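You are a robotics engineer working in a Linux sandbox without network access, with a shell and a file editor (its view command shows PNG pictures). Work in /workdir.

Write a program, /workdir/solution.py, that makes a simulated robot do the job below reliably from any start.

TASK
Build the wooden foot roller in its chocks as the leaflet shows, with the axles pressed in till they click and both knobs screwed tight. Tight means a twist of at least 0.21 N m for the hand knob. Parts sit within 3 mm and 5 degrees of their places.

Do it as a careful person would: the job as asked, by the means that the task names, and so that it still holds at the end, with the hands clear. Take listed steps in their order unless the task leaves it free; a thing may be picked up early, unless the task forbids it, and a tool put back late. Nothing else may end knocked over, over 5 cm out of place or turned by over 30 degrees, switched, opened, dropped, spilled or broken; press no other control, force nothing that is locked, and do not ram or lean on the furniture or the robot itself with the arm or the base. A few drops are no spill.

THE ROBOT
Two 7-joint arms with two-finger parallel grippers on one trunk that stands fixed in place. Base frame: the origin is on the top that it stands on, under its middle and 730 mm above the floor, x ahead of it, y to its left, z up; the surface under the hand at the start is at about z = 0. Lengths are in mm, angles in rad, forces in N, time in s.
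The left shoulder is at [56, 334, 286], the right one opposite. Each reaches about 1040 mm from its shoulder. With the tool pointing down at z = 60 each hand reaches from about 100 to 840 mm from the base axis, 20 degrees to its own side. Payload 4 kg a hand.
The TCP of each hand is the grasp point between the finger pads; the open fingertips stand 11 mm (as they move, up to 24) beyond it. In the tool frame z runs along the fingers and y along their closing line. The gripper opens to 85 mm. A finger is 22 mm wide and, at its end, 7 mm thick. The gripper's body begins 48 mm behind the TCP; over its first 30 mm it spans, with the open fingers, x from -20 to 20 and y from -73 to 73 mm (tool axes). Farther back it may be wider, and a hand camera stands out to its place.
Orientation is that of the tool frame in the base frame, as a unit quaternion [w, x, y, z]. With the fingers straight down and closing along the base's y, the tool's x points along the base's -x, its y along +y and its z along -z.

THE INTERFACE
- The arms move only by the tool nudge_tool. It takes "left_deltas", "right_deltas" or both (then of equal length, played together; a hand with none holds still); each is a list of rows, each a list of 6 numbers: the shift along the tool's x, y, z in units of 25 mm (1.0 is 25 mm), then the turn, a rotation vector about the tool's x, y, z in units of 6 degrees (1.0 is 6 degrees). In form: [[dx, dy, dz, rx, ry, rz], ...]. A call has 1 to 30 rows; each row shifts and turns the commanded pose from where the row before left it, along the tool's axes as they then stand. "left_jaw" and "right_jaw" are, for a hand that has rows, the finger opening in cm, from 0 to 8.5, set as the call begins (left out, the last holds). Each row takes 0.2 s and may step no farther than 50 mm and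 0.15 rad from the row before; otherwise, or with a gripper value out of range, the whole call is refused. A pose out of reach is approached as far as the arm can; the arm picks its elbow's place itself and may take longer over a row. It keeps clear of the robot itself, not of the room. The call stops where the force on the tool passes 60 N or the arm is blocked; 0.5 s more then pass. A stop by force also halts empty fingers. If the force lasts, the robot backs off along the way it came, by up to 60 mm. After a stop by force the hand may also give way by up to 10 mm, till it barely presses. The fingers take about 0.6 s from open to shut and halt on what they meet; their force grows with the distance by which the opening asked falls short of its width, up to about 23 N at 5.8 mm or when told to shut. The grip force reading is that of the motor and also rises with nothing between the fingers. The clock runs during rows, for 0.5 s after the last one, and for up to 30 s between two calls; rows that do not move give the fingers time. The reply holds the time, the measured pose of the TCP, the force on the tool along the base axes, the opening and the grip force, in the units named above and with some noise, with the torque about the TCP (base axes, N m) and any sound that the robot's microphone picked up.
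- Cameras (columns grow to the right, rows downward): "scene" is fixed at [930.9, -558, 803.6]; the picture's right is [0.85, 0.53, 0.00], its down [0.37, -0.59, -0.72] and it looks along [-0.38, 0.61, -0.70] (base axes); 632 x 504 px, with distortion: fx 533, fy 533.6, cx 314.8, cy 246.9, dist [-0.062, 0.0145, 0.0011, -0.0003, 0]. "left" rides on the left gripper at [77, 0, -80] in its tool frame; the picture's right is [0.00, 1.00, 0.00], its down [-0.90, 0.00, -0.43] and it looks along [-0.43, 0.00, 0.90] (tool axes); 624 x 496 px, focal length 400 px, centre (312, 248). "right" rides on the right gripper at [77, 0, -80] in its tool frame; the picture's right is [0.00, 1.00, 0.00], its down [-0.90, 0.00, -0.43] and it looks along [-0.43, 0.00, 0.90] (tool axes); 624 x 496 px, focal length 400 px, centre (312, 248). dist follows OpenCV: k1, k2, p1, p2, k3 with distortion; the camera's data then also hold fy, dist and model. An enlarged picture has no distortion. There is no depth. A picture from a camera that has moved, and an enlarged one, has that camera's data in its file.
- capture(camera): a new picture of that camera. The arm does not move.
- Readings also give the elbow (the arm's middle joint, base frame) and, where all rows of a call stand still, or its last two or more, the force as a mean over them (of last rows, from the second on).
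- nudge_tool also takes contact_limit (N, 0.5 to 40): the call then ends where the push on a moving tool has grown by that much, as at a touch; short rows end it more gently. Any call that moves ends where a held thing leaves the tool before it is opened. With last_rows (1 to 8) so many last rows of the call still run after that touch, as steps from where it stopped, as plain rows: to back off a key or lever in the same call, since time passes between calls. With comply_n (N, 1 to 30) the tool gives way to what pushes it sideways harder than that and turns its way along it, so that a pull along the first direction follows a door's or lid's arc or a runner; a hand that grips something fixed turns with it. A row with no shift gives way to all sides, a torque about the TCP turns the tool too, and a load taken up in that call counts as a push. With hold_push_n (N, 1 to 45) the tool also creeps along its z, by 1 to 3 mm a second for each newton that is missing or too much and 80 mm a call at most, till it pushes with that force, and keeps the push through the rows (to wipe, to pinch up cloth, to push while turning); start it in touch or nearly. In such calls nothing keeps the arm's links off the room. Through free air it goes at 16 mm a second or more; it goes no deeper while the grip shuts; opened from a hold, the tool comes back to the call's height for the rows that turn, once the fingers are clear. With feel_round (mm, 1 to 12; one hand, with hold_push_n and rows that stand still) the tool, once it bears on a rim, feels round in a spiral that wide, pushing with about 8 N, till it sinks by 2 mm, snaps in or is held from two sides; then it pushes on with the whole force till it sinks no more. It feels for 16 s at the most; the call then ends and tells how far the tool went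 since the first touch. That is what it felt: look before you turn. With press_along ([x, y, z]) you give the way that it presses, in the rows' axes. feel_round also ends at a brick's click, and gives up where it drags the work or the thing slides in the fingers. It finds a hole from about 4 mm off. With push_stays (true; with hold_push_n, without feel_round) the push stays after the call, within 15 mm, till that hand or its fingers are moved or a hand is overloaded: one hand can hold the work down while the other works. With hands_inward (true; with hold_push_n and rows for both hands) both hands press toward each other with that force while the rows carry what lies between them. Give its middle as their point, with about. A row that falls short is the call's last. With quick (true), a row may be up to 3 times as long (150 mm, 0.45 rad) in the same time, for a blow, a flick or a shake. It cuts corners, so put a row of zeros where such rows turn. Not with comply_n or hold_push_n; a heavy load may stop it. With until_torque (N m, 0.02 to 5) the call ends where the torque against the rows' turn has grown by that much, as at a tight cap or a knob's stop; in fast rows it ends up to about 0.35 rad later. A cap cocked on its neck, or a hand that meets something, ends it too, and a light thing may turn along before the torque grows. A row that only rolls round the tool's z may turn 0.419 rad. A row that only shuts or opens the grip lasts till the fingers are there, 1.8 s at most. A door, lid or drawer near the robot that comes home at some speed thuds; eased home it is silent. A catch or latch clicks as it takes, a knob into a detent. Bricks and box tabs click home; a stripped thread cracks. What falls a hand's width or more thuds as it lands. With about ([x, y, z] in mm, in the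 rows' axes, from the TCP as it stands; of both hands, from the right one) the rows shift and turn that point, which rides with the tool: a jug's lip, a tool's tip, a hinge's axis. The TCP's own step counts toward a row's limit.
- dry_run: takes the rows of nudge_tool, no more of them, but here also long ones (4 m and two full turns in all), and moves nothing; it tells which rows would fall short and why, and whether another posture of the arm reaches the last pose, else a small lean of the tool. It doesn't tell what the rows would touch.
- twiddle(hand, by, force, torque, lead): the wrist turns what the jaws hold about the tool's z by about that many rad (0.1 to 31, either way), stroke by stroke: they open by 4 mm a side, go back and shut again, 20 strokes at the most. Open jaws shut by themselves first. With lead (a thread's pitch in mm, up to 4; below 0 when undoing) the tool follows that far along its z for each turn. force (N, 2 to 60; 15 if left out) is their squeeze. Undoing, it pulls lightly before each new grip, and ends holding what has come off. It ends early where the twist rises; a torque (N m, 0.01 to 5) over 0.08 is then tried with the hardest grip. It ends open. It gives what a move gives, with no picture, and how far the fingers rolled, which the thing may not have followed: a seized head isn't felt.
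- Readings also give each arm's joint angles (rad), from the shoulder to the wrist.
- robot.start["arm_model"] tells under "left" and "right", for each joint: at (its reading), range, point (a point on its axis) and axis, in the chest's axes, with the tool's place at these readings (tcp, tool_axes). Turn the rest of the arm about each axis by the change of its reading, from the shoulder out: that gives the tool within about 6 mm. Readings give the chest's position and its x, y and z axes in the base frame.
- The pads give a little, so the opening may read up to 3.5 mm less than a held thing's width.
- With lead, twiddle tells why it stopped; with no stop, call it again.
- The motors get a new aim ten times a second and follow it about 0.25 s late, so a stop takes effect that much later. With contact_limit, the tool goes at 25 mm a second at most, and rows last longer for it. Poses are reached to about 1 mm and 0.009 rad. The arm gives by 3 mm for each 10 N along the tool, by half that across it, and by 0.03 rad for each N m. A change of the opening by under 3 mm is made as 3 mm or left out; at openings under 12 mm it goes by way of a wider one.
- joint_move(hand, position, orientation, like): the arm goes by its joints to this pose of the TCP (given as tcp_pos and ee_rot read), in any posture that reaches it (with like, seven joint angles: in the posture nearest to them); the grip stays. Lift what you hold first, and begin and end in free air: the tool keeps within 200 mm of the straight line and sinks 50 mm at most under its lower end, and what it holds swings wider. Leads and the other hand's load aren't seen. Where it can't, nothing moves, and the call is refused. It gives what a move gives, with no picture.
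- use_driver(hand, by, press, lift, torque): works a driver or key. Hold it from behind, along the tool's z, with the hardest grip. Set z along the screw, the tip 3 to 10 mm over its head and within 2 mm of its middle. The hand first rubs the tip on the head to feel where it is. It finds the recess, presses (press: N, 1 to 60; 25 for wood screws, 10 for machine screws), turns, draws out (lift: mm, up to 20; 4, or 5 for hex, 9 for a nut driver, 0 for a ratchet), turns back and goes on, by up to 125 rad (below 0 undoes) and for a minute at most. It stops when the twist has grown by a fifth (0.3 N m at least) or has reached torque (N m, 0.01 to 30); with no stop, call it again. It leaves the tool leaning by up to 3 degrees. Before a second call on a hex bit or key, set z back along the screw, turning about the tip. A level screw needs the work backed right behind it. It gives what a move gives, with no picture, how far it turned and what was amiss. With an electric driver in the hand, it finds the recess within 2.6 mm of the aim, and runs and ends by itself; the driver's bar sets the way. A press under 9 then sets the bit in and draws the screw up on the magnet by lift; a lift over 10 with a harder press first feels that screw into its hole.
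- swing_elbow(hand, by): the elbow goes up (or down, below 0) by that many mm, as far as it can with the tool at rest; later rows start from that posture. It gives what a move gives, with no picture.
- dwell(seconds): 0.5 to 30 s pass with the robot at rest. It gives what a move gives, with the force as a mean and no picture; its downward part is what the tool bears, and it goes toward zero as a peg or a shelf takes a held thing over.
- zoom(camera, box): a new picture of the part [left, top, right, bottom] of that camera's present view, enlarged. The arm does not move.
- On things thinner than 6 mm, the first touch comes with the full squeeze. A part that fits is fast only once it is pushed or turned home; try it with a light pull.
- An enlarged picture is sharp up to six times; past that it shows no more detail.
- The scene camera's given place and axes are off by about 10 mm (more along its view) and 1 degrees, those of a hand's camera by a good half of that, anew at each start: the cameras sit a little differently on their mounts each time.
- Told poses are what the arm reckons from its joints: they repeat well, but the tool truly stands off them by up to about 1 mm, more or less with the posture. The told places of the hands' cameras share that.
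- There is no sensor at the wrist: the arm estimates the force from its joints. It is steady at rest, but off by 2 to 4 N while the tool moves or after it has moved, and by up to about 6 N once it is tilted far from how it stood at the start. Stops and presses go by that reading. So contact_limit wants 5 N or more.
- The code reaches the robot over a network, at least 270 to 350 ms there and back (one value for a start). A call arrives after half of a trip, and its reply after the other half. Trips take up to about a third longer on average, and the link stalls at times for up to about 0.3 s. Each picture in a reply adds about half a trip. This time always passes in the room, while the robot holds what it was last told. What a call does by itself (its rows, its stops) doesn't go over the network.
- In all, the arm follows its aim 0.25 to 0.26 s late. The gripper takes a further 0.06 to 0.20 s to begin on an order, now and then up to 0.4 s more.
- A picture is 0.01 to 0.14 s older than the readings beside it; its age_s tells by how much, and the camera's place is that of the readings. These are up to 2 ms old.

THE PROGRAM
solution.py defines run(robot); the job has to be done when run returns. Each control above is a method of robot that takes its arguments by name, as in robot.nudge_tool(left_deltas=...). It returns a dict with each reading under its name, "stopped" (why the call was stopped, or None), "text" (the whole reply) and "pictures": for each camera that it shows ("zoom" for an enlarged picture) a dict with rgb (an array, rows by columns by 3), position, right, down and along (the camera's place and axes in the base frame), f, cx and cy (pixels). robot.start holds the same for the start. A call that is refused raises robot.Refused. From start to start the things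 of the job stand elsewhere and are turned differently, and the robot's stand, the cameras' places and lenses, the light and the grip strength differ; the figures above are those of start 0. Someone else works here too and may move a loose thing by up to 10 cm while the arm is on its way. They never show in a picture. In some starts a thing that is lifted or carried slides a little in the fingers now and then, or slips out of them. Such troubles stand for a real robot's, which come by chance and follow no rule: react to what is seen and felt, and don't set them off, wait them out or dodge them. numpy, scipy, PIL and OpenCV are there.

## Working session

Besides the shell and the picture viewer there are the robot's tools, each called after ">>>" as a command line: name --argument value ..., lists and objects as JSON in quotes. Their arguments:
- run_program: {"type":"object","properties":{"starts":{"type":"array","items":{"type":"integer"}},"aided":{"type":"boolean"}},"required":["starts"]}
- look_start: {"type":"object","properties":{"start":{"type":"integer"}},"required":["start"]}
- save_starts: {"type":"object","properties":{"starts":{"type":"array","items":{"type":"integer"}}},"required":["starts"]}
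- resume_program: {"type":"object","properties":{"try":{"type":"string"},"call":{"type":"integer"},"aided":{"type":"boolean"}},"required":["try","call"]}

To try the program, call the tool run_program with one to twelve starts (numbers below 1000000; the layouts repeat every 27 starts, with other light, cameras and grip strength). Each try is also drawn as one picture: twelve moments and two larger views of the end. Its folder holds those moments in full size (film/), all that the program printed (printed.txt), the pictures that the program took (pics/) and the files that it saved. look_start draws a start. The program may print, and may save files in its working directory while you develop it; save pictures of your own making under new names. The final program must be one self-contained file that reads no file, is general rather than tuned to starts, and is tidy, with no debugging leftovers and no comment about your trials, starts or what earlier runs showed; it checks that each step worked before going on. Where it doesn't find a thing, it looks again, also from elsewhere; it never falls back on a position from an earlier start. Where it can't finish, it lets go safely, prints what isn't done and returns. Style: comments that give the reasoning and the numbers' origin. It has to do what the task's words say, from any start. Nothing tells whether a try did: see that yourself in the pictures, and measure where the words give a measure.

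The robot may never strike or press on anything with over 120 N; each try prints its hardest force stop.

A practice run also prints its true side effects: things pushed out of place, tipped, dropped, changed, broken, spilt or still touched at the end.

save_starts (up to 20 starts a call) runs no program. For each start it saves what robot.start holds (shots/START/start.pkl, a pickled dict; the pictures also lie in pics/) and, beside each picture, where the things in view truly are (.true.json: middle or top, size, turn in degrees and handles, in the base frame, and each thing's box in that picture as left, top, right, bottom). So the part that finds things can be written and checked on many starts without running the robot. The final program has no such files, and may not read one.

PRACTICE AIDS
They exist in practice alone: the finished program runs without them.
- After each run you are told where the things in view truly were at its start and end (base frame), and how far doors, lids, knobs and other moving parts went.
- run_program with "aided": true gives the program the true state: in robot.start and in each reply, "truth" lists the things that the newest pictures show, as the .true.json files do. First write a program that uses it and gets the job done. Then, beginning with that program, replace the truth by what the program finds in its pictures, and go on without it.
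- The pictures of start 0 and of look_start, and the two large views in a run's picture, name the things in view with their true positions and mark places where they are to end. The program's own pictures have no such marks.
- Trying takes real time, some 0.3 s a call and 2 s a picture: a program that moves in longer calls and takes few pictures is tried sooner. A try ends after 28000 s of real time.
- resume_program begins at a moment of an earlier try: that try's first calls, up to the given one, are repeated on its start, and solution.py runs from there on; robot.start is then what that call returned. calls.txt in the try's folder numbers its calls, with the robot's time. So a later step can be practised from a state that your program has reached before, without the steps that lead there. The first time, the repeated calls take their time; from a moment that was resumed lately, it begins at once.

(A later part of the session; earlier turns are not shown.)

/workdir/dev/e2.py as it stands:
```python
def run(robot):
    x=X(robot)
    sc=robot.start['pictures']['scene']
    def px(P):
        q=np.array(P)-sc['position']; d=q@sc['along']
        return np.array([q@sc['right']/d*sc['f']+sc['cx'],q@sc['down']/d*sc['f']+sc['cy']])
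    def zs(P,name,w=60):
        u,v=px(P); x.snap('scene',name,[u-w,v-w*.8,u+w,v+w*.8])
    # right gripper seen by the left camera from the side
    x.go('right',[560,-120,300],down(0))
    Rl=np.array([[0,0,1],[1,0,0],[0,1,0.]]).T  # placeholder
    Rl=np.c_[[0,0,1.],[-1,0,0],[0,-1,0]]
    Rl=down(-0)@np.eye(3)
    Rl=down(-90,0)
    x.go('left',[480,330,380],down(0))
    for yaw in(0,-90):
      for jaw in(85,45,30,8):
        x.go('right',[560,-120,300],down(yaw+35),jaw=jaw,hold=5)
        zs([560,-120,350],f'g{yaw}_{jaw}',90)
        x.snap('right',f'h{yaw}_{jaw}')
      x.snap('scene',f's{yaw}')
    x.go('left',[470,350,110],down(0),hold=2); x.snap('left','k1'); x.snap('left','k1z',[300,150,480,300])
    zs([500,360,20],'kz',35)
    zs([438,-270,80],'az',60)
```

```bash
cd /workdir; ls shots/24/pics; cat shots/24/pics/000_scene.true.json | head -c 2500
```

```text
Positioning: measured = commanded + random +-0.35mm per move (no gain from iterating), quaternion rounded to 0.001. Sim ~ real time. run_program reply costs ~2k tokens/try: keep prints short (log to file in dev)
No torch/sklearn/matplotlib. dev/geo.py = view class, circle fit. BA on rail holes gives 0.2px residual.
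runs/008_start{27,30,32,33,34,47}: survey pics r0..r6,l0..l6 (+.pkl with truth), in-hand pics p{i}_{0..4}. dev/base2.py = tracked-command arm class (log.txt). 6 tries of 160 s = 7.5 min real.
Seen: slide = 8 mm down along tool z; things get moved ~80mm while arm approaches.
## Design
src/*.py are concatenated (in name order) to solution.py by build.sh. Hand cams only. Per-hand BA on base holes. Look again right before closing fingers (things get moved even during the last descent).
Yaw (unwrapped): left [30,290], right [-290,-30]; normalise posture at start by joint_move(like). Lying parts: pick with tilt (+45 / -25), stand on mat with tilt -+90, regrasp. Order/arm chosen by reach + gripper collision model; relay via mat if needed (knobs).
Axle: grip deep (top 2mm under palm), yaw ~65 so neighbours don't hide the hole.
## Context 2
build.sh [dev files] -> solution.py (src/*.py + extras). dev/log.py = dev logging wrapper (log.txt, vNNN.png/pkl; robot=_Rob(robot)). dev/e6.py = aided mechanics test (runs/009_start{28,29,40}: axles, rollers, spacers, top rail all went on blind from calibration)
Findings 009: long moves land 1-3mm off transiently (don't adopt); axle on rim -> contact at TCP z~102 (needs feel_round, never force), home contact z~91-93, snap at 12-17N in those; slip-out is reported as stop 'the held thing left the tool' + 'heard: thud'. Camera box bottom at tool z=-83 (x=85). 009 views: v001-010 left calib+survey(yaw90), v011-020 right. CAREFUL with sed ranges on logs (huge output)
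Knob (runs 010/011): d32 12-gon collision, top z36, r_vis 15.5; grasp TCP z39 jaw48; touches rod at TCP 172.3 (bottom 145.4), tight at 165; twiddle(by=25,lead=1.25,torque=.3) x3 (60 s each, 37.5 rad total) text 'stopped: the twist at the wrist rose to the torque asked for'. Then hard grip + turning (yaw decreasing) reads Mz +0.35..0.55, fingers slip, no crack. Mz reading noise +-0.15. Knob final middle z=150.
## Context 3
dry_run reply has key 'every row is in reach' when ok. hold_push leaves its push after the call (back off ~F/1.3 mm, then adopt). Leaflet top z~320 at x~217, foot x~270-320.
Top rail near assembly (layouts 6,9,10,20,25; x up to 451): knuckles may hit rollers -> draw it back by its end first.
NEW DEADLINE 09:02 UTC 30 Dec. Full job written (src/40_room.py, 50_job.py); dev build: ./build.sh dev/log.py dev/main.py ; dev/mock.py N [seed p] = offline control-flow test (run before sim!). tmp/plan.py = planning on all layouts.
Run 014 (aided logs): 27 ok, 33 ok, 36 axle slipped out and lay on the top rail (451,7,32) -> lying axle recovery needed
000_left.json
000_left.png
000_left.true.json
000_right.json
000_right.png
000_right.true.json
000_scene.json
000_scene.png
000_scene.true.json
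{"time_s": 0.0, "things": [{"name": "ribbed roller", "centre": [677.0, -169.0, 35.0], "size": [32.0, 30.0, 46.0], "yaw": 61.0, "tilt": 0, "foot_top_z": [12.0, 58.0], "box": [277, 330, 296, 358]}, {"name": "studded roller", "centre": [620.0, 312.0, 35.0], "size": [32.0, 30.0, 46.0], "yaw": -4.0, "tilt": 0, "foot_top_z": [12.0, 58.0], "box": [502, 262, 521, 286]}, {"name": "waisted roller", "centre": [600.0, 245.0, 35.0], "size": [32.0, 30.0, 46.0], "yaw": -101.0, "tilt": 0, "foot_top_z": [12.0, 58.0], "box": [467, 260, 487, 285]}, {"name": "studded roller", "centre": [716.0, -415.0, 15.0], "size": [32.0, 30.0, 46.0], "yaw": 91.0, "tilt": 90, "foot_top_z": [0.0, 30.0], "box": [149, 380, 168, 410]}, {"name": "ribbed roller", "centre": [553.0, 285.0, 35.0], "size": [32.0, 30.0, 46.0], "yaw": 90.0, "tilt": 0, "foot_top_z": [12.0, 58.0], "box": [476, 240, 495, 265]}, {"name": "studded roller", "centre": [354.0, -327.0, 23.0], "size": [32.0, 30.0, 46.0], "yaw": 28.0, "tilt": 0, "foot_top_z": [0.0, 46.0], "box": [177, 230, 195, 252]}, {"name": "ribbed roller", "centre": [394.0, -402.0, 35.0], "size": [32.0, 30.0, 46.0], "yaw": 123.0, "tilt": 0, "foot_top_z": [12.0, 58.0], "box": [142, 244, 162, 266]}, {"name": "waisted roller", "centre": [678.0, -290.0, 35.0], "size": [32.0, 30.0, 46.0], "yaw": -79.0, "tilt": 0, "foot_top_z": [12.0, 58.0], "box": [213, 343, 233, 371]}, {"name": "ribbed roller", "centre": [502.0, 305.0, 35.0], "size": [32.0, 30.0, 46.0], "yaw": -72.0, "tilt": 0, "foot_top_z": [12.0, 58.0], "box": [476, 223, 494, 245]}, {"name": "spacer", "centre": [633.0, -195.0, 59.0], "size": [20.0, 20.0, 94.0], "yaw": 90.0, "tilt": 0, "foot_top_z": [12.0, 106.0], "box": [260, 302, 275, 339]}, {"name": "spacer", "centre": [633.0, 45.0, 59.0], "size": [20.0, 20.0, 94.0], "yaw":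 90.0, "tilt": 0, "foot_top_z": [12.0, 106.0], "box": [383, 279, 397, 315]}, {"name": "side rail with holes", "centre": [423.0, -75.0, 20.0], "size": [284.0, 46.0, 16.0], "yaw": 90.0, "tilt": 0, "foot_top_z": [12.0, 28.0], "box": [240, 233, 314, 266]}, {"name": "axle", "centre": [438.0, -465.0, 76.0], "size": [8.0, 8.0, 120.0], "yaw": 90.0, "tilt": 0, "foot_top_z": [16.0, 136.0], "box": [109, 244, 124, 280]}, {"name": "axle", "centre": [438.0, -420.0, 76.0], "size": [8.0, 8.0, 120.0], "yaw": 90.0, "tilt": 0, "foot_top_z": [16.0, 136.0], "box": [133, 239, 147, 275]}, {"name": "axle", "centre": [438.0, -375.0, 76.0], "size": [8.0, 8.0, 120.0], "yaw": 90.0, "tilt": 0, "foot_top_z": [16.0, 136.0
```

View /workdir/shots/24/pics/000_scene.png

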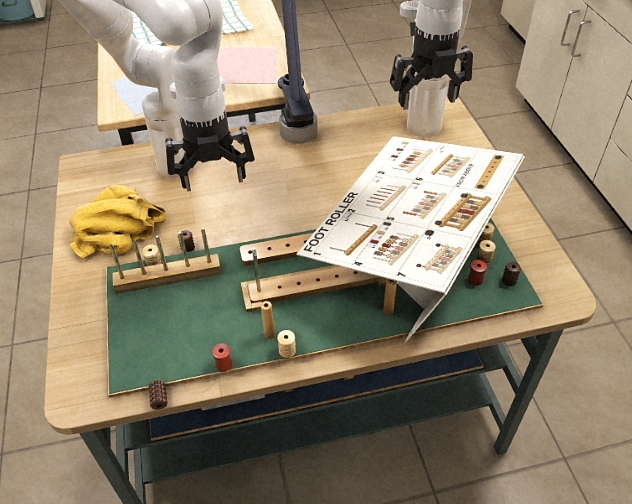

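```bash
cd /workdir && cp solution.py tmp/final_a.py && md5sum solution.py
```

```text
a16629bc06f5389f52d8974efdee0ef5  solution.py
```

>>> run_program --starts '[216,217,218,219,220,221]'

```text
start 216: the program ran to its end; ended at 1410 s after 508 calls; force stops 0; side effects: none; picture: runs/036_start216/film.png
truly, at the start (base frame, mm): ribbed roller middle [728.0, 7.0, 15.0], turned 90.0 degrees; studded roller middle [518.0, 242.0, 35.0], turned 92.0 degrees; waisted roller middle [577.0, 250.0, 35.0], turned -141.0 degrees; studded roller middle [381.0, -176.0, 35.0], turned 10.0 degrees; ribbed roller middle [526.0, 414.0, 35.0], turned -9.0 degrees; studded roller middle [597.0, -18.0, 35.0], turned -131.0 degrees; ribbed roller middle [601.0, -298.0, 35.0], turned -178.0 degrees; waisted roller middle [340.0, -270.0, 15.0], turned 90.0 degrees; ribbed roller middle [628.0, 245.0, 35.0], turned 90.0 degrees; studded roller middle [610.0, 372.0, 35.0], turned 137.0 degrees; spacer middle [633.0, -95.0, 59.0], turned 90.0 degrees; spacer middle [633.0, 145.0, 59.0], turned 90.0 degrees; side rail with holes middle [423.0, 25.0, 20.0], turned 90.0 degrees; axle middle [438.0, -365.0, 76.0], turned 90.0 degrees; axle middle [438.0, -320.0, 76.0], turned 90.0 degrees; axle middle [438.0, -275.0, 76.0], turned 90.0 degrees
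truly, at the end (base frame, mm): ribbed roller middle [533.0, -15.0, 97.0], turned 19.0 degrees; studded roller middle [534.0, 104.0, 97.0], turned 131.0 degrees; waisted roller middle [533.0, 25.0, 51.0], turned 164.0 degrees; studded roller middle [533.0, -16.0, 51.0], turned -59.0 degrees; ribbed roller middle [533.0, 104.0, 51.0], turned -16.0 degrees; studded roller middle [532.0, -56.0, 97.0], turned 168.0 degrees; ribbed roller middle [532.0, -56.0, 51.0], turned -177.0 degrees; waisted roller middle [533.0, 25.0, 97.0], turned 89.0 degrees; ribbed roller middle [534.0, 65.0, 97.0], turned 90.0 degrees; studded roller middle [533.0, 65.0, 51.0], turned 130.0 degrees; spacer middle [532.0, -98.0, 75.0], turned 90.0 degrees; spacer middle [534.0, 146.0, 75.0], turned 90.0 degrees; side rail with holes middle [532.0, 24.0, 130.0], turned 90.0 degrees; hand knob middle [534.0, 146.0, 150.0], turned 63.0 degrees; hand knob middle [533.0, -98.0, 150.0], turned 47.0 degrees; small yellow t-shirt middle [243.0, -379.0, 28.0], its own corners (two of the hem, then the upper outer ends) [[306.0, -397.0, 2.0], [277.0, -310.0, 2.0], [247.0, -283.0, 1.0], [287.0, -461.0, 1.0]], the middle of its top edge [143.0, -358.0, 2.0], 20% lying open
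The foot roller is built.

start 217: the program ran to its end; ended at 1310 s after 462 calls; force stops 0; side effects: none; picture: runs/036_start217/film.png
truly, at the start (base frame, mm): ribbed roller middle [605.0, -395.0, 35.0], turned 50.0 degrees; studded roller middle [611.0, 267.0, 35.0], turned -129.0 degrees; waisted roller middle [577.0, 140.0, 35.0], turned 105.0 degrees; studded roller middle [635.0, -239.0, 35.0], turned -33.0 degrees; ribbed roller middle [554.0, 231.0, 35.0], turned -162.0 degrees; studded roller middle [628.0, -135.0, 35.0], turned 103.0 degrees; ribbed roller middle [500.0, -276.0, 35.0], turned 58.0 degrees; waisted roller middle [511.0, -345.0, 35.0], turned 157.0 degrees; ribbed roller middle [628.0, 145.0, 35.0], turned 90.0 degrees; studded roller middle [469.0, 215.0, 35.0], turned 180.0 degrees; spacer middle [633.0, -195.0, 59.0], turned 90.0 degrees; spacer middle [633.0, 45.0, 59.0], turned 90.0 degrees; side rail with holes middle [423.0, -75.0, 20.0], turned 90.0 degrees; axle middle [438.0, -465.0, 76.0], turned 90.0 degrees; axle middle [438.0, -420.0, 76.0], turned 90.0 degrees; axle middle [438.0, -375.0, 76.0], turned 90.0 degrees
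truly, at the end (base frame, mm): ribbed roller middle [533.0, -155.0, 51.0], turned 57.0 degrees; studded roller middle [533.0, -36.0, 51.0], turned -118.0 degrees; waisted roller middle [534.0, -76.0, 97.0], turned 90.0 degrees; studded roller middle [533.0, -155.0, 97.0], turned 161.0 degrees; ribbed roller middle [534.0, 4.0, 51.0], turned -159.0 degrees; studded roller middle [533.0, -116.0, 51.0], turned 98.0 degrees; ribbed roller middle [533.0, -115.0, 97.0], turned 149.0 degrees; waisted roller middle [533.0, -75.0, 51.0], turned 162.0 degrees; ribbed roller middle [533.0, -35.0, 97.0], turned 151.0 degrees; studded roller middle [534.0, 5.0, 97.0], turned 179.0 degrees; spacer middle [532.0, -197.0, 75.0], turned 90.0 degrees; spacer middle [533.0, 47.0, 75.0], turned 100.0 degrees; side rail with holes middle [532.0, -75.0, 130.0], turned 90.0 degrees; hand knob middle [533.0, -197.0, 150.0], turned 133.0 degrees; hand knob middle [534.0, 47.0, 150.0], turned -115.0 degrees; small yellow t-shirt middle [243.0, -479.0, 28.0], its own corners (two of the hem, then the upper outer ends) [[306.0, -497.0, 2.0], [277.0, -410.0, 2.0], [247.0, -383.0, 1.0], [287.0, -561.0, 1.0]], the middle of its top edge [143.0, -458.0, 2.0], 20% lying open
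The foot roller is built.

start 218: the program ran to its end; ended at 1283 s after 442 calls; force stops 0; side effects: none; picture: runs/036_start218/film.png
truly, at the start (base frame, mm): ribbed roller middle [631.0, 44.0, 35.0], turned -170.0 degrees; studded roller middle [579.0, 248.0, 35.0], turned -64.0 degrees; waisted roller middle [608.0, 372.0, 35.0], turned -143.0 degrees; studded roller middle [545.0, -177.0, 35.0], turned 137.0 degrees; ribbed roller middle [449.0, 406.0, 35.0], turned -177.0 degrees; studded roller middle [677.0, -290.0, 35.0], turned -97.0 degrees; ribbed roller middle [620.0, -305.0, 35.0], turned -152.0 degrees; waisted roller middle [558.0, -239.0, 35.0], turned 117.0 degrees; ribbed roller middle [633.0, 234.0, 35.0], turned 123.0 degrees; studded roller middle [539.0, 357.0, 35.0], turned 72.0 degrees; spacer middle [633.0, -95.0, 59.0], turned 90.0 degrees; spacer middle [633.0, 145.0, 59.0], turned 90.0 degrees; side rail with holes middle [423.0, 25.0, 20.0], turned 90.0 degrees; axle middle [438.0, -365.0, 76.0], turned 90.0 degrees; axle middle [438.0, -320.0, 76.0], turned 90.0 degrees; axle middle [438.0, -275.0, 76.0], turned 90.0 degrees
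truly, at the end (base frame, mm): ribbed roller middle [534.0, 105.0, 51.0], turned -161.0 degrees; studded roller middle [534.0, 105.0, 97.0], turned -103.0 degrees; waisted roller middle [534.0, 25.0, 97.0], turned -143.0 degrees; studded roller middle [533.0, -55.0, 97.0], turned 137.0 degrees; ribbed roller middle [534.0, 65.0, 97.0], turned -176.0 degrees; studded roller middle [533.0, -15.0, 51.0], turned -90.0 degrees; ribbed roller middle [533.0, -54.0, 51.0], turned -132.0 degrees; waisted roller middle [533.0, 25.0, 51.0], turned 126.0 degrees; ribbed roller middle [533.0, -15.0, 97.0], turned 126.0 degrees; studded roller middle [533.0, 65.0, 51.0], turned 96.0 degrees; spacer middle [533.0, -97.0, 75.0], turned 90.0 degrees; spacer middle [534.0, 148.0, 75.0], turned 90.0 degrees; side rail with holes middle [533.0, 26.0, 130.0], turned 90.0 degrees; hand knob middle [533.0, -97.0, 150.0], turned -36.0 degrees; hand knob middle [534.0, 147.0, 150.0], turned 148.0 degrees; small yellow t-shirt middle [243.0, -379.0, 28.0], its own corners (two of the hem, then the upper outer ends) [[306.0, -397.0, 2.0], [277.0, -310.0, 2.0], [247.0, -283.0, 1.0], [287.0, -461.0, 1.0]], the middle of its top edge [143.0, -358.0, 2.0], 20% lying open
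The foot roller is built.

start 219: the program ran to its end; ended at 1614 s after 657 calls; force stops 0; side effects: none; picture: runs/036_start219/film.png
truly, at the start (base frame, mm): ribbed roller middle [679.0, -8.0, 35.0], turned 95.0 degrees; studded roller middle [504.0, 211.0, 35.0], turned 95.0 degrees; waisted roller middle [570.0, 186.0, 35.0], turned 140.0 degrees; studded roller middle [638.0, -422.0, 35.0], turned -154.0 degrees; ribbed roller middle [508.0, 290.0, 35.0], turned 170.0 degrees; studded roller middle [333.0, -430.0, 15.0], turned -91.0 degrees; ribbed roller middle [627.0, -236.0, 35.0], turned -95.0 degrees; waisted roller middle [692.0, -186.0, 35.0], turned -53.0 degrees; ribbed roller middle [615.0, 129.0, 35.0], turned -7.0 degrees; studded roller middle [620.0, 266.0, 35.0], turned -100.0 degrees; spacer middle [633.0, -195.0, 59.0], turned 90.0 degrees; spacer middle [633.0, 45.0, 59.0], turned 90.0 degrees; side rail with holes middle [418.0, -102.0, 20.0], turned 81.0 degrees; axle middle [438.0, -465.0, 76.0], turned 90.0 degrees; axle middle [438.0, -420.0, 76.0], turned 90.0 degrees; axle middle [438.0, -375.0, 76.0], turned 90.0 degrees
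truly, at the end (base frame, mm): ribbed roller middle [534.0, -35.0, 97.0], turned 93.0 degrees; studded roller middle [534.0, 5.0, 97.0], turned 94.0 degrees; waisted roller middle [533.0, -75.0, 51.0], turned 129.0 degrees; studded roller middle [533.0, -116.0, 51.0], turned -162.0 degrees; ribbed roller middle [534.0, 4.0, 51.0], turned 161.0 degrees; studded roller middle [532.0, -156.0, 97.0], turned 159.0 degrees; ribbed roller middle [532.0, -156.0, 51.0], turned 95.0 degrees; waisted roller middle [532.0, -76.0, 97.0], turned -13.0 degrees; ribbed roller middle [533.0, -115.0, 97.0], turned -7.0 degrees; studded roller middle [534.0, -35.0, 51.0], turned -95.0 degrees; spacer middle [532.0, -198.0, 75.0], turned 90.0 degrees; spacer middle [534.0, 47.0, 75.0], turned 90.0 degrees; side rail with holes middle [532.0, -76.0, 130.0], turned 90.0 degrees; hand knob middle [533.0, -198.0, 150.0], turned -22.0 degrees; hand knob middle [534.0, 46.0, 150.0], turned 87.0 degrees; small yellow t-shirt middle [243.0, -479.0, 28.0], its own corners (two of the hem, then the upper outer ends) [[306.0, -497.0, 2.0], [277.0, -410.0, 2.0], [247.0, -383.0, 1.0], [287.0, -561.0, 1.0]], the middle of its top edge [143.0, -458.0, 2.0], 20% lying open
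Setback: a part slipped out of the right hand.
Setback: the fingers shut to 0 mm where 32 were expected.
The foot roller is built.

start 220: the program ran to its end; ended at 1286 s after 459 calls; force stops 0; side effects: none; picture: runs/036_start220/film.png
truly, at the start (base frame, mm): ribbed roller middle [480.0, -227.0, 35.0], turned 79.0 degrees; studded roller middle [474.0, 265.0, 35.0], turned 98.0 degrees; waisted roller middle [553.0, 333.0, 35.0], turned -30.0 degrees; studded roller middle [659.0, 28.0, 35.0], turned 170.0 degrees; ribbed roller middle [535.0, 458.0, 35.0], turned 2.0 degrees; studded roller middle [679.0, 129.0, 35.0], turned 171.0 degrees; ribbed roller middle [687.0, -108.0, 35.0], turned -21.0 degrees; waisted roller middle [570.0, -131.0, 35.0], turned 134.0 degrees; ribbed roller middle [464.0, 449.0, 35.0], turned 91.0 degrees; studded roller middle [636.0, 449.0, 35.0], turned 142.0 degrees; spacer middle [633.0, -45.0, 59.0], turned 90.0 degrees; spacer middle [633.0, 195.0, 59.0], turned 90.0 degrees; side rail with holes middle [423.0, 75.0, 20.0], turned 90.0 degrees; axle middle [438.0, -315.0, 76.0], turned 90.0 degrees; axle middle [438.0, -270.0, 76.0], turned 90.0 degrees; axle middle [438.0, -225.0, 76.0], turned 90.0 degrees
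truly, at the end (base frame, mm): ribbed roller middle [532.0, 35.0, 97.0], turned 87.0 degrees; studded roller middle [534.0, 154.0, 97.0], turned 108.0 degrees; waisted roller middle [533.0, 75.0, 97.0], turned -30.0 degrees; studded roller middle [532.0, 35.0, 51.0], turned 161.0 degrees; ribbed roller middle [534.0, 155.0, 51.0], turned 27.0 degrees; studded roller middle [533.0, -5.0, 97.0], turned 172.0 degrees; ribbed roller middle [532.0, -5.0, 51.0], turned -15.0 degrees; waisted roller middle [533.0, 75.0, 51.0], turned 156.0 degrees; ribbed roller middle [534.0, 115.0, 97.0], turned 90.0 degrees; studded roller middle [534.0, 114.0, 51.0], turned 140.0 degrees; spacer middle [532.0, -48.0, 75.0], turned 90.0 degrees; spacer middle [534.0, 197.0, 75.0], turned 90.0 degrees; side rail with holes middle [533.0, 74.0, 130.0], turned 89.0 degrees; hand knob middle [533.0, 197.0, 150.0], turned 120.0 degrees; hand knob middle [533.0, -47.0, 150.0], turned 76.0 degrees; small yellow t-shirt middle [243.0, -329.0, 28.0], its own corners (two of the hem, then the upper outer ends) [[306.0, -347.0, 2.0], [277.0, -260.0, 2.0], [247.0, -233.0, 1.0], [287.0, -411.0, 1.0]], the middle of its top edge [143.0, -308.0, 2.0], 20% lying open
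Setback: the fingers shut to 0 mm where 32 were expected.
The foot roller is built.

start 221: the program ran to its end; ended at 1327 s after 490 calls; force stops 0; side effects: none; picture: runs/036_start221/film.png
truly, at the start (base frame, mm): ribbed roller middle [574.0, -257.0, 35.0], turned 19.0 degrees; studded roller middle [481.0, 136.0, 35.0], turned 164.0 degrees; waisted roller middle [580.0, 277.0, 35.0], turned -70.0 degrees; studded roller middle [641.0, -338.0, 35.0], turned -154.0 degrees; ribbed roller middle [414.0, 216.0, 35.0], turned 80.0 degrees; studded roller middle [624.0, -36.0, 35.0], turned -145.0 degrees; ribbed roller middle [293.0, -394.0, 15.0], turned 83.0 degrees; waisted roller middle [434.0, -357.0, 35.0], turned -104.0 degrees; ribbed roller middle [482.0, 264.0, 35.0], turned -82.0 degrees; studded roller middle [581.0, 180.0, 35.0], turned 162.0 degrees; spacer middle [583.0, -195.0, 59.0], turned 90.0 degrees; spacer middle [583.0, 45.0, 59.0], turned 90.0 degrees; side rail with holes middle [373.0, -75.0, 20.0], turned 90.0 degrees; axle middle [388.0, -465.0, 76.0], turned 90.0 degrees; axle middle [388.0, -420.0, 76.0], turned 90.0 degrees; axle middle [388.0, -375.0, 76.0], turned 90.0 degrees
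truly, at the end (base frame, mm): ribbed roller middle [482.0, -155.0, 51.0], turned 16.0 degrees; studded roller middle [483.0, -155.0, 97.0], turned -147.0 degrees; waisted roller middle [484.0, -75.0, 97.0], turned -70.0 degrees; studded roller middle [483.0, -115.0, 51.0], turned -162.0 degrees; ribbed roller middle [483.0, -35.0, 97.0], turned 81.0 degrees; studded roller middle [483.0, -34.0, 51.0], turned -146.0 degrees; ribbed roller middle [483.0, -115.0, 97.0], turned 87.0 degrees; waisted roller middle [484.0, -75.0, 51.0], turned -25.0 degrees; ribbed roller middle [484.0, 5.0, 51.0], turned -89.0 degrees; studded roller middle [484.0, 5.0, 97.0], turned 162.0 degrees; spacer middle [482.0, -197.0, 75.0], turned 90.0 degrees; spacer middle [484.0, 47.0, 75.0], turned 90.0 degrees; side rail with holes middle [483.0, -74.0, 130.0], turned 90.0 degrees; hand knob middle [483.0, -197.0, 150.0], turned 98.0 degrees; hand knob middle [483.0, 47.0, 150.0], turned -24.0 degrees; small yellow t-shirt middle [193.0, -479.0, 28.0], its own corners (two of the hem, then the upper outer ends) [[256.0, -497.0, 2.0], [227.0, -410.0, 2.0], [197.0, -383.0, 1.0], [237.0, -561.0, 1.0]], the middle of its top edge [93.0, -458.0, 2.0], 20% lying open
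The foot roller is built.
```

```bash
cd /workdir && cat tmp/e2.py && python3 tmp/e2.py 036_start216 036_start217 036_start218 036_start219 036_start220 036_start221; ls runs/036_start216 runs/036_start216/film; grep -c . runs/036_start216/calls.txt; tail -5 runs/036_start216/calls.txt | cut -c1-250
```

```text
import sys,cv2,numpy as np
ims=[cv2.imread(f'runs/{r}/film.png')[600:1000,60:580] for r in sys.argv[1:]]
while len(ims)%2: ims.append(ims[0]*0)
cv2.imwrite('tmp/o.png',np.vstack([np.hstack(ims[i:i+2]) for i in range(0,len(ims),2)]))
runs/036_start216:
calls.txt
film
film.png
pics
printed.txt
solution.py

runs/036_start216/film:
00_0s.png
01_40s.png
02_78s.png
03_132s.png
04_218s.png
05_309s.png
06_430s.png
07_600s.png
08_780s.png
09_998s.png
10_1238s.png
11_1410s.png
508
504 1399.9 s nudge_tool
505 1401.3 s nudge_tool
506 1403.9 s nudge_tool
507 1404.9 s nudge_tool
508 1409.5 s nudge_tool
```

View /workdir/tmp/o.png

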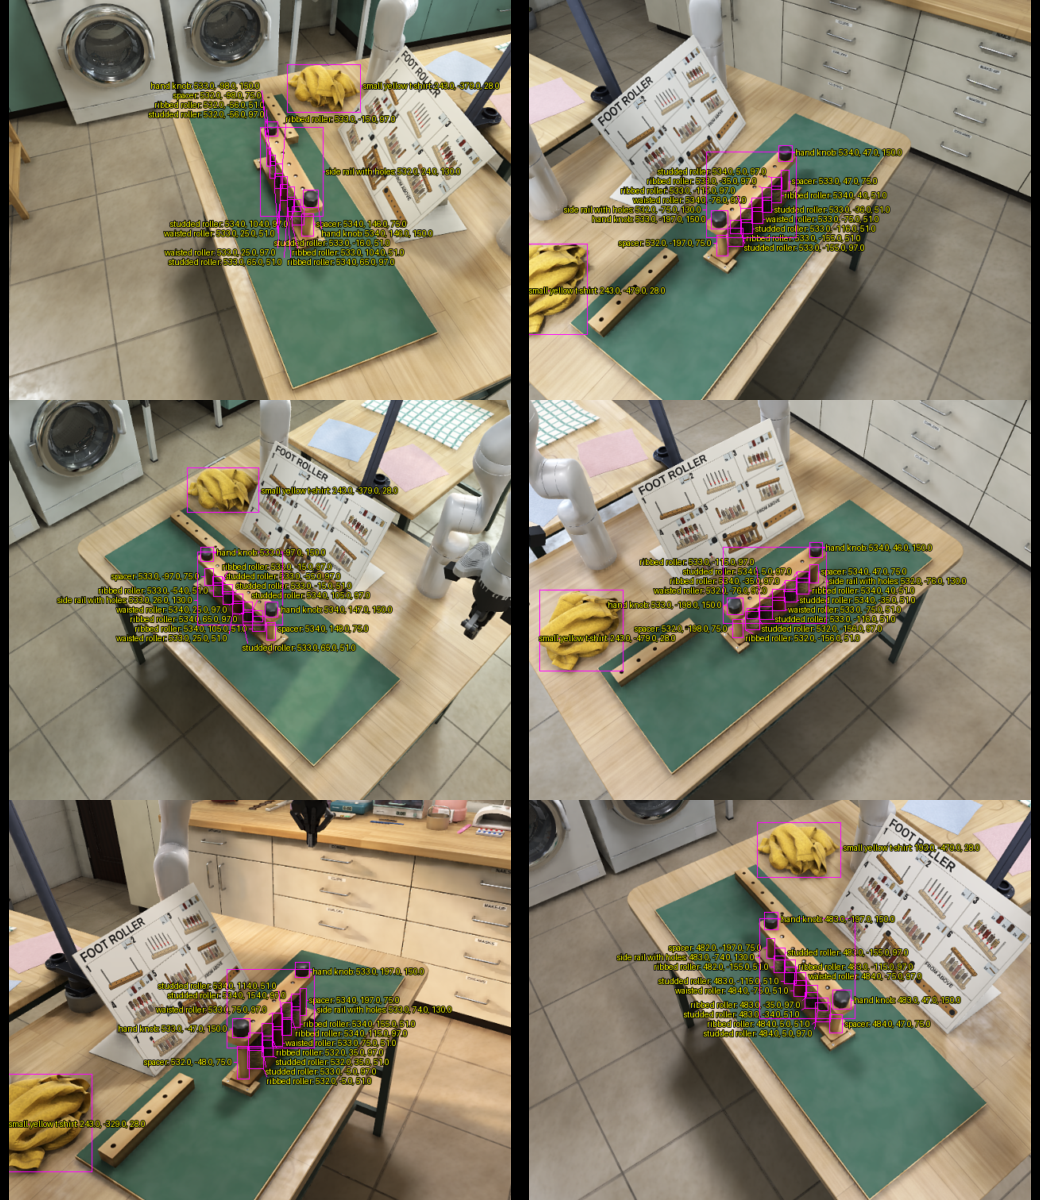

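>>> run_program --starts '[222,223,224,225,226,227]'

```text
start 222: the program ran to its end; ended at 1904 s after 802 calls; force stops 0; side effects: none; picture: runs/037_start222/film.png
truly, at the start (base frame, mm): ribbed roller middle [381.0, -264.0, 35.0], turned 101.0 degrees; studded roller middle [611.0, 178.0, 35.0], turned -169.0 degrees; waisted roller middle [515.0, 154.0, 35.0], turned 131.0 degrees; studded roller middle [511.0, -436.0, 35.0], turned -75.0 degrees; ribbed roller middle [501.0, 290.0, 35.0], turned -109.0 degrees; studded roller middle [588.0, -393.0, 35.0], turned -59.0 degrees; ribbed roller middle [335.0, -276.0, 15.0], turned -96.0 degrees; waisted roller middle [570.0, -281.0, 35.0], turned 26.0 degrees; ribbed roller middle [615.0, 313.0, 35.0], turned 17.0 degrees; studded roller middle [605.0, 124.0, 35.0], turned 70.0 degrees; spacer middle [633.0, -195.0, 59.0], turned 90.0 degrees; spacer middle [633.0, 45.0, 59.0], turned 90.0 degrees; side rail with holes middle [445.0, -45.0, 20.0], turned -92.0 degrees; axle middle [438.0, -465.0, 76.0], turned 90.0 degrees; axle middle [438.0, -420.0, 76.0], turned 90.0 degrees; axle middle [438.0, -375.0, 76.0], turned 90.0 degrees
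truly, at the end (base frame, mm): ribbed roller middle [533.0, -155.0, 51.0], turned 3.0 degrees; studded roller middle [534.0, -35.0, 51.0], turned -161.0 degrees; waisted roller middle [534.0, -75.0, 97.0], turned 162.0 degrees; studded roller middle [533.0, -115.0, 51.0], turned -80.0 degrees; ribbed roller middle [533.0, -35.0, 97.0], turned -54.0 degrees; studded roller middle [533.0, -155.0, 97.0], turned -55.0 degrees; ribbed roller middle [533.0, -115.0, 97.0], turned 51.0 degrees; waisted roller middle [533.0, -76.0, 51.0], turned -158.0 degrees; ribbed roller middle [534.0, 4.0, 51.0], turned 20.0 degrees; studded roller middle [534.0, 4.0, 97.0], turned 69.0 degrees; spacer middle [532.0, -198.0, 75.0], turned 90.0 degrees; spacer middle [534.0, 46.0, 75.0], turned 114.0 degrees; side rail with holes middle [533.0, -75.0, 130.0], turned -90.0 degrees; hand knob middle [534.0, 47.0, 150.0], turned 87.0 degrees; hand knob middle [533.0, -197.0, 150.0], turned -138.0 degrees; small yellow t-shirt middle [243.0, -479.0, 28.0], its own corners (two of the hem, then the upper outer ends) [[306.0, -497.0, 2.0], [277.0, -410.0, 2.0], [247.0, -383.0, 1.0], [287.0, -561.0, 1.0]], the middle of its top edge [143.0, -458.0, 2.0], 20% lying open
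Setback: the fingers shut to 0 mm where 32 were expected.
Setback: the fingers shut to 8 mm where 32 were expected.
Setback: a part slipped out of the left hand.
The foot roller is built.

start 223: the program ran to its end; ended at 1472 s after 593 calls; force stops 0; side effects: none; picture: runs/037_start223/film.png
truly, at the start (base frame, mm): ribbed roller middle [332.0, -352.0, 15.0], turned -96.0 degrees; studded roller middle [460.0, 128.0, 35.0], turned 172.0 degrees; waisted roller middle [553.0, 307.0, 35.0], turned -42.0 degrees; studded roller middle [448.0, -231.0, 35.0], turned 47.0 degrees; ribbed roller middle [575.0, 198.0, 35.0], turned 115.0 degrees; studded roller middle [597.0, -128.0, 35.0], turned 104.0 degrees; ribbed roller middle [564.0, -357.0, 35.0], turned -20.0 degrees; waisted roller middle [390.0, -287.0, 35.0], turned -64.0 degrees; ribbed roller middle [628.0, 145.0, 35.0], turned 90.0 degrees; studded roller middle [457.0, 242.0, 35.0], turned -7.0 degrees; spacer middle [633.0, -195.0, 59.0], turned 90.0 degrees; spacer middle [633.0, 45.0, 59.0], turned 90.0 degrees; side rail with holes middle [415.0, -52.0, 20.0], turned 86.0 degrees; axle middle [438.0, -465.0, 76.0], turned 90.0 degrees; axle middle [438.0, -420.0, 76.0], turned 90.0 degrees; axle middle [438.0, -375.0, 76.0], turned 90.0 degrees
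truly, at the end (base frame, mm): ribbed roller middle [533.0, -114.0, 97.0], turned -27.0 degrees; studded roller middle [533.0, -35.0, 51.0], turned 161.0 degrees; waisted roller middle [534.0, -75.0, 97.0], turned -1.0 degrees; studded roller middle [534.0, -115.0, 51.0], turned 58.0 degrees; ribbed roller middle [534.0, 5.0, 51.0], turned 121.0 degrees; studded roller middle [533.0, -155.0, 97.0], turned 23.0 degrees; ribbed roller middle [533.0, -155.0, 51.0], turned -15.0 degrees; waisted roller middle [533.0, -75.0, 51.0], turned 17.0 degrees; ribbed roller middle [533.0, -35.0, 97.0], turned 89.0 degrees; studded roller middle [534.0, 5.0, 97.0], turned -7.0 degrees; spacer middle [533.0, -197.0, 75.0], turned 90.0 degrees; spacer middle [533.0, 47.0, 75.0], turned 90.0 degrees; side rail with holes middle [533.0, -74.0, 130.0], turned 90.0 degrees; hand knob middle [533.0, -197.0, 150.0], turned 178.0 degrees; hand knob middle [533.0, 47.0, 150.0], turned -178.0 degrees; small yellow t-shirt middle [243.0, -479.0, 28.0], its own corners (two of the hem, then the upper outer ends) [[306.0, -497.0, 2.0], [277.0, -410.0, 2.0], [247.0, -383.0, 1.0], [287.0, -561.0, 1.0]], the middle of its top edge [143.0, -458.0, 2.0], 20% lying open
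Setback: the fingers shut to 0 mm where 32 were expected.
The foot roller is built.

start 224: the program ran to its end; ended at 1343 s after 492 calls; force stops 0; side effects: none; picture: runs/037_start224/film.png
truly, at the start (base frame, mm): ribbed roller middle [610.0, -464.0, 35.0], turned -154.0 degrees; studded roller middle [553.0, 237.0, 35.0], turned -88.0 degrees; waisted roller middle [620.0, 157.0, 35.0], turned -11.0 degrees; studded roller middle [684.0, -268.0, 35.0], turned -103.0 degrees; ribbed roller middle [499.0, 186.0, 35.0], turned 4.0 degrees; studded roller middle [645.0, -145.0, 35.0], turned 6.0 degrees; ribbed roller middle [548.0, -423.0, 35.0], turned 90.0 degrees; waisted roller middle [385.0, -430.0, 35.0], turned 101.0 degrees; ribbed roller middle [556.0, 176.0, 35.0], turned 117.0 degrees; studded roller middle [622.0, 252.0, 35.0], turned -176.0 degrees; spacer middle [633.0, -245.0, 59.0], turned 90.0 degrees; spacer middle [633.0, -5.0, 59.0], turned 90.0 degrees; side rail with holes middle [423.0, -125.0, 20.0], turned 90.0 degrees; axle middle [438.0, -515.0, 76.0], turned 90.0 degrees; axle middle [438.0, -470.0, 76.0], turned 90.0 degrees; axle middle [438.0, -425.0, 76.0], turned 90.0 degrees
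truly, at the end (base frame, mm): ribbed roller middle [533.0, -205.0, 51.0], turned -156.0 degrees; studded roller middle [534.0, -45.0, 97.0], turned -89.0 degrees; waisted roller middle [534.0, -125.0, 97.0], turned -13.0 degrees; studded roller middle [532.0, -165.0, 51.0], turned -124.0 degrees; ribbed roller middle [534.0, -85.0, 97.0], turned 4.0 degrees; studded roller middle [533.0, -206.0, 97.0], turned 7.0 degrees; ribbed roller middle [532.0, -165.0, 97.0], turned 90.0 degrees; waisted roller middle [533.0, -125.0, 51.0], turned -160.0 degrees; ribbed roller middle [534.0, -45.0, 51.0], turned 81.0 degrees; studded roller middle [533.0, -85.0, 51.0], turned -148.0 degrees; spacer middle [532.0, -248.0, 75.0], turned 89.0 degrees; spacer middle [533.0, -4.0, 75.0], turned 90.0 degrees; side rail with holes middle [533.0, -126.0, 130.0], turned 89.0 degrees; hand knob middle [533.0, -247.0, 150.0], turned -145.0 degrees; hand knob middle [533.0, -3.0, 150.0], turned -57.0 degrees; small yellow t-shirt middle [243.0, -529.0, 28.0], its own corners (two of the hem, then the upper outer ends) [[306.0, -547.0, 2.0], [277.0, -460.0, 2.0], [247.0, -433.0, 1.0], [287.0, -611.0, 1.0]], the middle of its top edge [143.0, -508.0, 2.0], 20% lying open
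Setback: the fingers shut to 0 mm where 32 were expected.
The foot roller is built.

start 225: the program ran to its end; ended at 1220 s after 429 calls; force stops 0; side effects: none; picture: runs/037_start225/film.png
truly, at the start (base frame, mm): ribbed roller middle [681.0, -262.0, 35.0], turned -4.0 degrees; studded roller middle [620.0, 411.0, 35.0], turned -65.0 degrees; waisted roller middle [504.0, 243.0, 35.0], turned 168.0 degrees; studded roller middle [393.0, -262.0, 35.0], turned -16.0 degrees; ribbed roller middle [495.0, 403.0, 35.0], turned 143.0 degrees; studded roller middle [667.0, -187.0, 35.0], turned 126.0 degrees; ribbed roller middle [472.0, -278.0, 35.0], turned 5.0 degrees; waisted roller middle [682.0, -28.0, 35.0], turned 132.0 degrees; ribbed roller middle [438.0, 279.0, 35.0], turned -57.0 degrees; studded roller middle [577.0, 237.0, 35.0], turned -83.0 degrees; spacer middle [633.0, -95.0, 59.0], turned 90.0 degrees; spacer middle [633.0, 145.0, 59.0], turned 90.0 degrees; side rail with holes middle [447.0, 59.0, 20.0], turned -89.0 degrees; axle middle [438.0, -365.0, 76.0], turned 90.0 degrees; axle middle [438.0, -320.0, 76.0], turned 90.0 degrees; axle middle [438.0, -275.0, 76.0], turned 90.0 degrees
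truly, at the end (base frame, mm): ribbed roller middle [533.0, -55.0, 51.0], turned -8.0 degrees; studded roller middle [534.0, 65.0, 51.0], turned -56.0 degrees; waisted roller middle [534.0, 25.0, 97.0], turned -162.0 degrees; studded roller middle [534.0, -55.0, 97.0], turned 74.0 degrees; ribbed roller middle [533.0, 105.0, 51.0], turned 142.0 degrees; studded roller middle [533.0, -16.0, 51.0], turned 126.0 degrees; ribbed roller middle [534.0, -15.0, 97.0], turned 5.0 degrees; waisted roller middle [534.0, 25.0, 51.0], turned 121.0 degrees; ribbed roller middle [534.0, 65.0, 97.0], turned -97.0 degrees; studded roller middle [534.0, 105.0, 97.0], turned -126.0 degrees; spacer middle [532.0, -98.0, 75.0], turned 87.0 degrees; spacer middle [533.0, 147.0, 75.0], turned 89.0 degrees; side rail with holes middle [533.0, 25.0, 130.0], turned -91.0 degrees; hand knob middle [533.0, -97.0, 150.0], turned -30.0 degrees; hand knob middle [534.0, 147.0, 150.0], turned 56.0 degrees; small yellow t-shirt middle [243.0, -379.0, 28.0], its own corners (two of the hem, then the upper outer ends) [[306.0, -397.0, 2.0], [277.0, -310.0, 2.0], [247.0, -283.0, 1.0], [287.0, -461.0, 1.0]], the middle of its top edge [143.0, -358.0, 2.0], 20% lying open
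The foot roller is built.

start 226: the program ran to its end; ended at 1258 s after 447 calls; force stops 0; side effects: none; picture: runs/037_start226/film.png
truly, at the start (base frame, mm): ribbed roller middle [394.0, -390.0, 35.0], turned 176.0 degrees; studded roller middle [635.0, 163.0, 35.0], turned -82.0 degrees; waisted roller middle [504.0, 166.0, 35.0], turned -9.0 degrees; studded roller middle [608.0, -441.0, 35.0], turned 85.0 degrees; ribbed roller middle [501.0, 238.0, 35.0], turned -165.0 degrees; studded roller middle [604.0, -120.0, 35.0], turned 150.0 degrees; ribbed roller middle [489.0, -416.0, 35.0], turned 134.0 degrees; waisted roller middle [403.0, -269.0, 35.0], turned -73.0 degrees; ribbed roller middle [605.0, 311.0, 35.0], turned 85.0 degrees; studded roller middle [574.0, 214.0, 35.0], turned 128.0 degrees; spacer middle [633.0, -195.0, 59.0], turned 90.0 degrees; spacer middle [633.0, 45.0, 59.0], turned 90.0 degrees; side rail with holes middle [451.0, -85.0, 20.0], turned 93.0 degrees; axle middle [438.0, -465.0, 76.0], turned 90.0 degrees; axle middle [438.0, -420.0, 76.0], turned 90.0 degrees; axle middle [438.0, -375.0, 76.0], turned 90.0 degrees
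truly, at the end (base frame, mm): ribbed roller middle [533.0, -115.0, 97.0], turned -84.0 degrees; studded roller middle [534.0, 5.0, 97.0], turned -83.0 degrees; waisted roller middle [533.0, -75.0, 51.0], turned -52.0 degrees; studded roller middle [533.0, -114.0, 51.0], turned 92.0 degrees; ribbed roller middle [533.0, -35.0, 97.0], turned 145.0 degrees; studded roller middle [533.0, -155.0, 97.0], turned 89.0 degrees; ribbed roller middle [533.0, -155.0, 51.0], turned -149.0 degrees; waisted roller middle [534.0, -75.0, 97.0], turned -143.0 degrees; ribbed roller middle [534.0, 6.0, 51.0], turned 93.0 degrees; studded roller middle [534.0, -35.0, 51.0], turned 89.0 degrees; spacer middle [533.0, -197.0, 75.0], turned 90.0 degrees; spacer middle [534.0, 47.0, 75.0], turned 89.0 degrees; side rail with holes middle [533.0, -74.0, 130.0], turned 90.0 degrees; hand knob middle [533.0, -197.0, 150.0], turned 77.0 degrees; hand knob middle [533.0, 47.0, 150.0], turned 80.0 degrees; small yellow t-shirt middle [243.0, -479.0, 28.0], its own corners (two of the hem, then the upper outer ends) [[306.0, -497.0, 2.0], [277.0, -410.0, 2.0], [247.0, -383.0, 1.0], [287.0, -561.0, 1.0]], the middle of its top edge [143.0, -458.0, 2.0], 20% lying open
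The foot roller is built.

start 227: the program ran to its end; ended at 1329 s after 494 calls; force stops 0; side effects: none; picture: runs/037_start227/film.png
truly, at the start (base frame, mm): ribbed roller middle [594.0, -185.0, 35.0], turned -168.0 degrees; studded roller middle [465.0, 399.0, 35.0], turned 18.0 degrees; waisted roller middle [613.0, 233.0, 35.0], turned -94.0 degrees; studded roller middle [329.0, -240.0, 15.0], turned -93.0 degrees; ribbed roller middle [627.0, 293.0, 35.0], turned 132.0 degrees; studded roller middle [489.0, -170.0, 35.0], turned 31.0 degrees; ribbed roller middle [666.0, -280.0, 35.0], turned 20.0 degrees; waisted roller middle [492.0, -276.0, 35.0], turned -119.0 degrees; ribbed roller middle [633.0, 376.0, 35.0], turned 22.0 degrees; studded roller middle [545.0, 375.0, 35.0], turned 14.0 degrees; spacer middle [633.0, -95.0, 59.0], turned 90.0 degrees; spacer middle [633.0, 145.0, 59.0], turned 90.0 degrees; side rail with holes middle [423.0, 25.0, 20.0], turned 90.0 degrees; axle middle [438.0, -365.0, 76.0], turned 90.0 degrees; axle middle [438.0, -320.0, 76.0], turned 90.0 degrees; axle middle [438.0, -275.0, 76.0], turned 90.0 degrees
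truly, at the end (base frame, mm): ribbed roller middle [534.0, -15.0, 97.0], turned -163.0 degrees; studded roller middle [533.0, 65.0, 51.0], turned 19.0 degrees; waisted roller middle [533.0, 25.0, 97.0], turned -92.0 degrees; studded roller middle [533.0, -55.0, 97.0], turned -91.0 degrees; ribbed roller middle [534.0, 65.0, 97.0], turned 125.0 degrees; studded roller middle [533.0, -15.0, 51.0], turned 88.0 degrees; ribbed roller middle [533.0, -55.0, 51.0], turned 17.0 degrees; waisted roller middle [533.0, 26.0, 51.0], turned -42.0 degrees; ribbed roller middle [533.0, 105.0, 51.0], turned 14.0 degrees; studded roller middle [533.0, 105.0, 97.0], turned 16.0 degrees; spacer middle [533.0, -97.0, 75.0], turned 90.0 degrees; spacer middle [534.0, 147.0, 75.0], turned 90.0 degrees; side rail with holes middle [533.0, 24.0, 130.0], turned 90.0 degrees; hand knob middle [533.0, -97.0, 150.0], turned 117.0 degrees; hand knob middle [534.0, 147.0, 150.0], turned 151.0 degrees; small yellow t-shirt middle [243.0, -379.0, 28.0], its own corners (two of the hem, then the upper outer ends) [[306.0, -397.0, 2.0], [277.0, -310.0, 2.0], [247.0, -283.0, 1.0], [287.0, -461.0, 1.0]], the middle of its top edge [143.0, -358.0, 2.0], 20% lying open
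The foot roller is built.
```

```bash
cd /workdir && md5sum solution.py tmp/final_a.py && python3 tmp/e2.py 037_start222 037_start223 037_start224 037_start225 037_start226 037_start227; for r in runs/036_* runs/037_*; do echo $r; cat $r/printed.txt; done
```

```text
a16629bc06f5389f52d8974efdee0ef5  solution.py
a16629bc06f5389f52d8974efdee0ef5  tmp/final_a.py
runs/036_start216
The foot roller is built.
runs/036_start217
The foot roller is built.
runs/036_start218
The foot roller is built.
runs/036_start219
Setback: a part slipped out of the right hand.
Setback: the fingers shut to 0 mm where 32 were expected.
The foot roller is built.
runs/036_start220
Setback: the fingers shut to 0 mm where 32 were expected.
The foot roller is built.
runs/036_start221
The foot roller is built.
runs/037_start222
Setback: the fingers shut to 0 mm where 32 were expected.
Setback: the fingers shut to 8 mm where 32 were expected.
Setback: a part slipped out of the left hand.
The foot roller is built.
runs/037_start223
Setback: the fingers shut to 0 mm where 32 were expected.
The foot roller is built.
runs/037_start224
Setback: the fingers shut to 0 mm where 32 were expected.
The foot roller is built.
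runs/037_start225
The foot roller is built.
runs/037_start226
The foot roller is built.
runs/037_start227
The foot roller is built.
```

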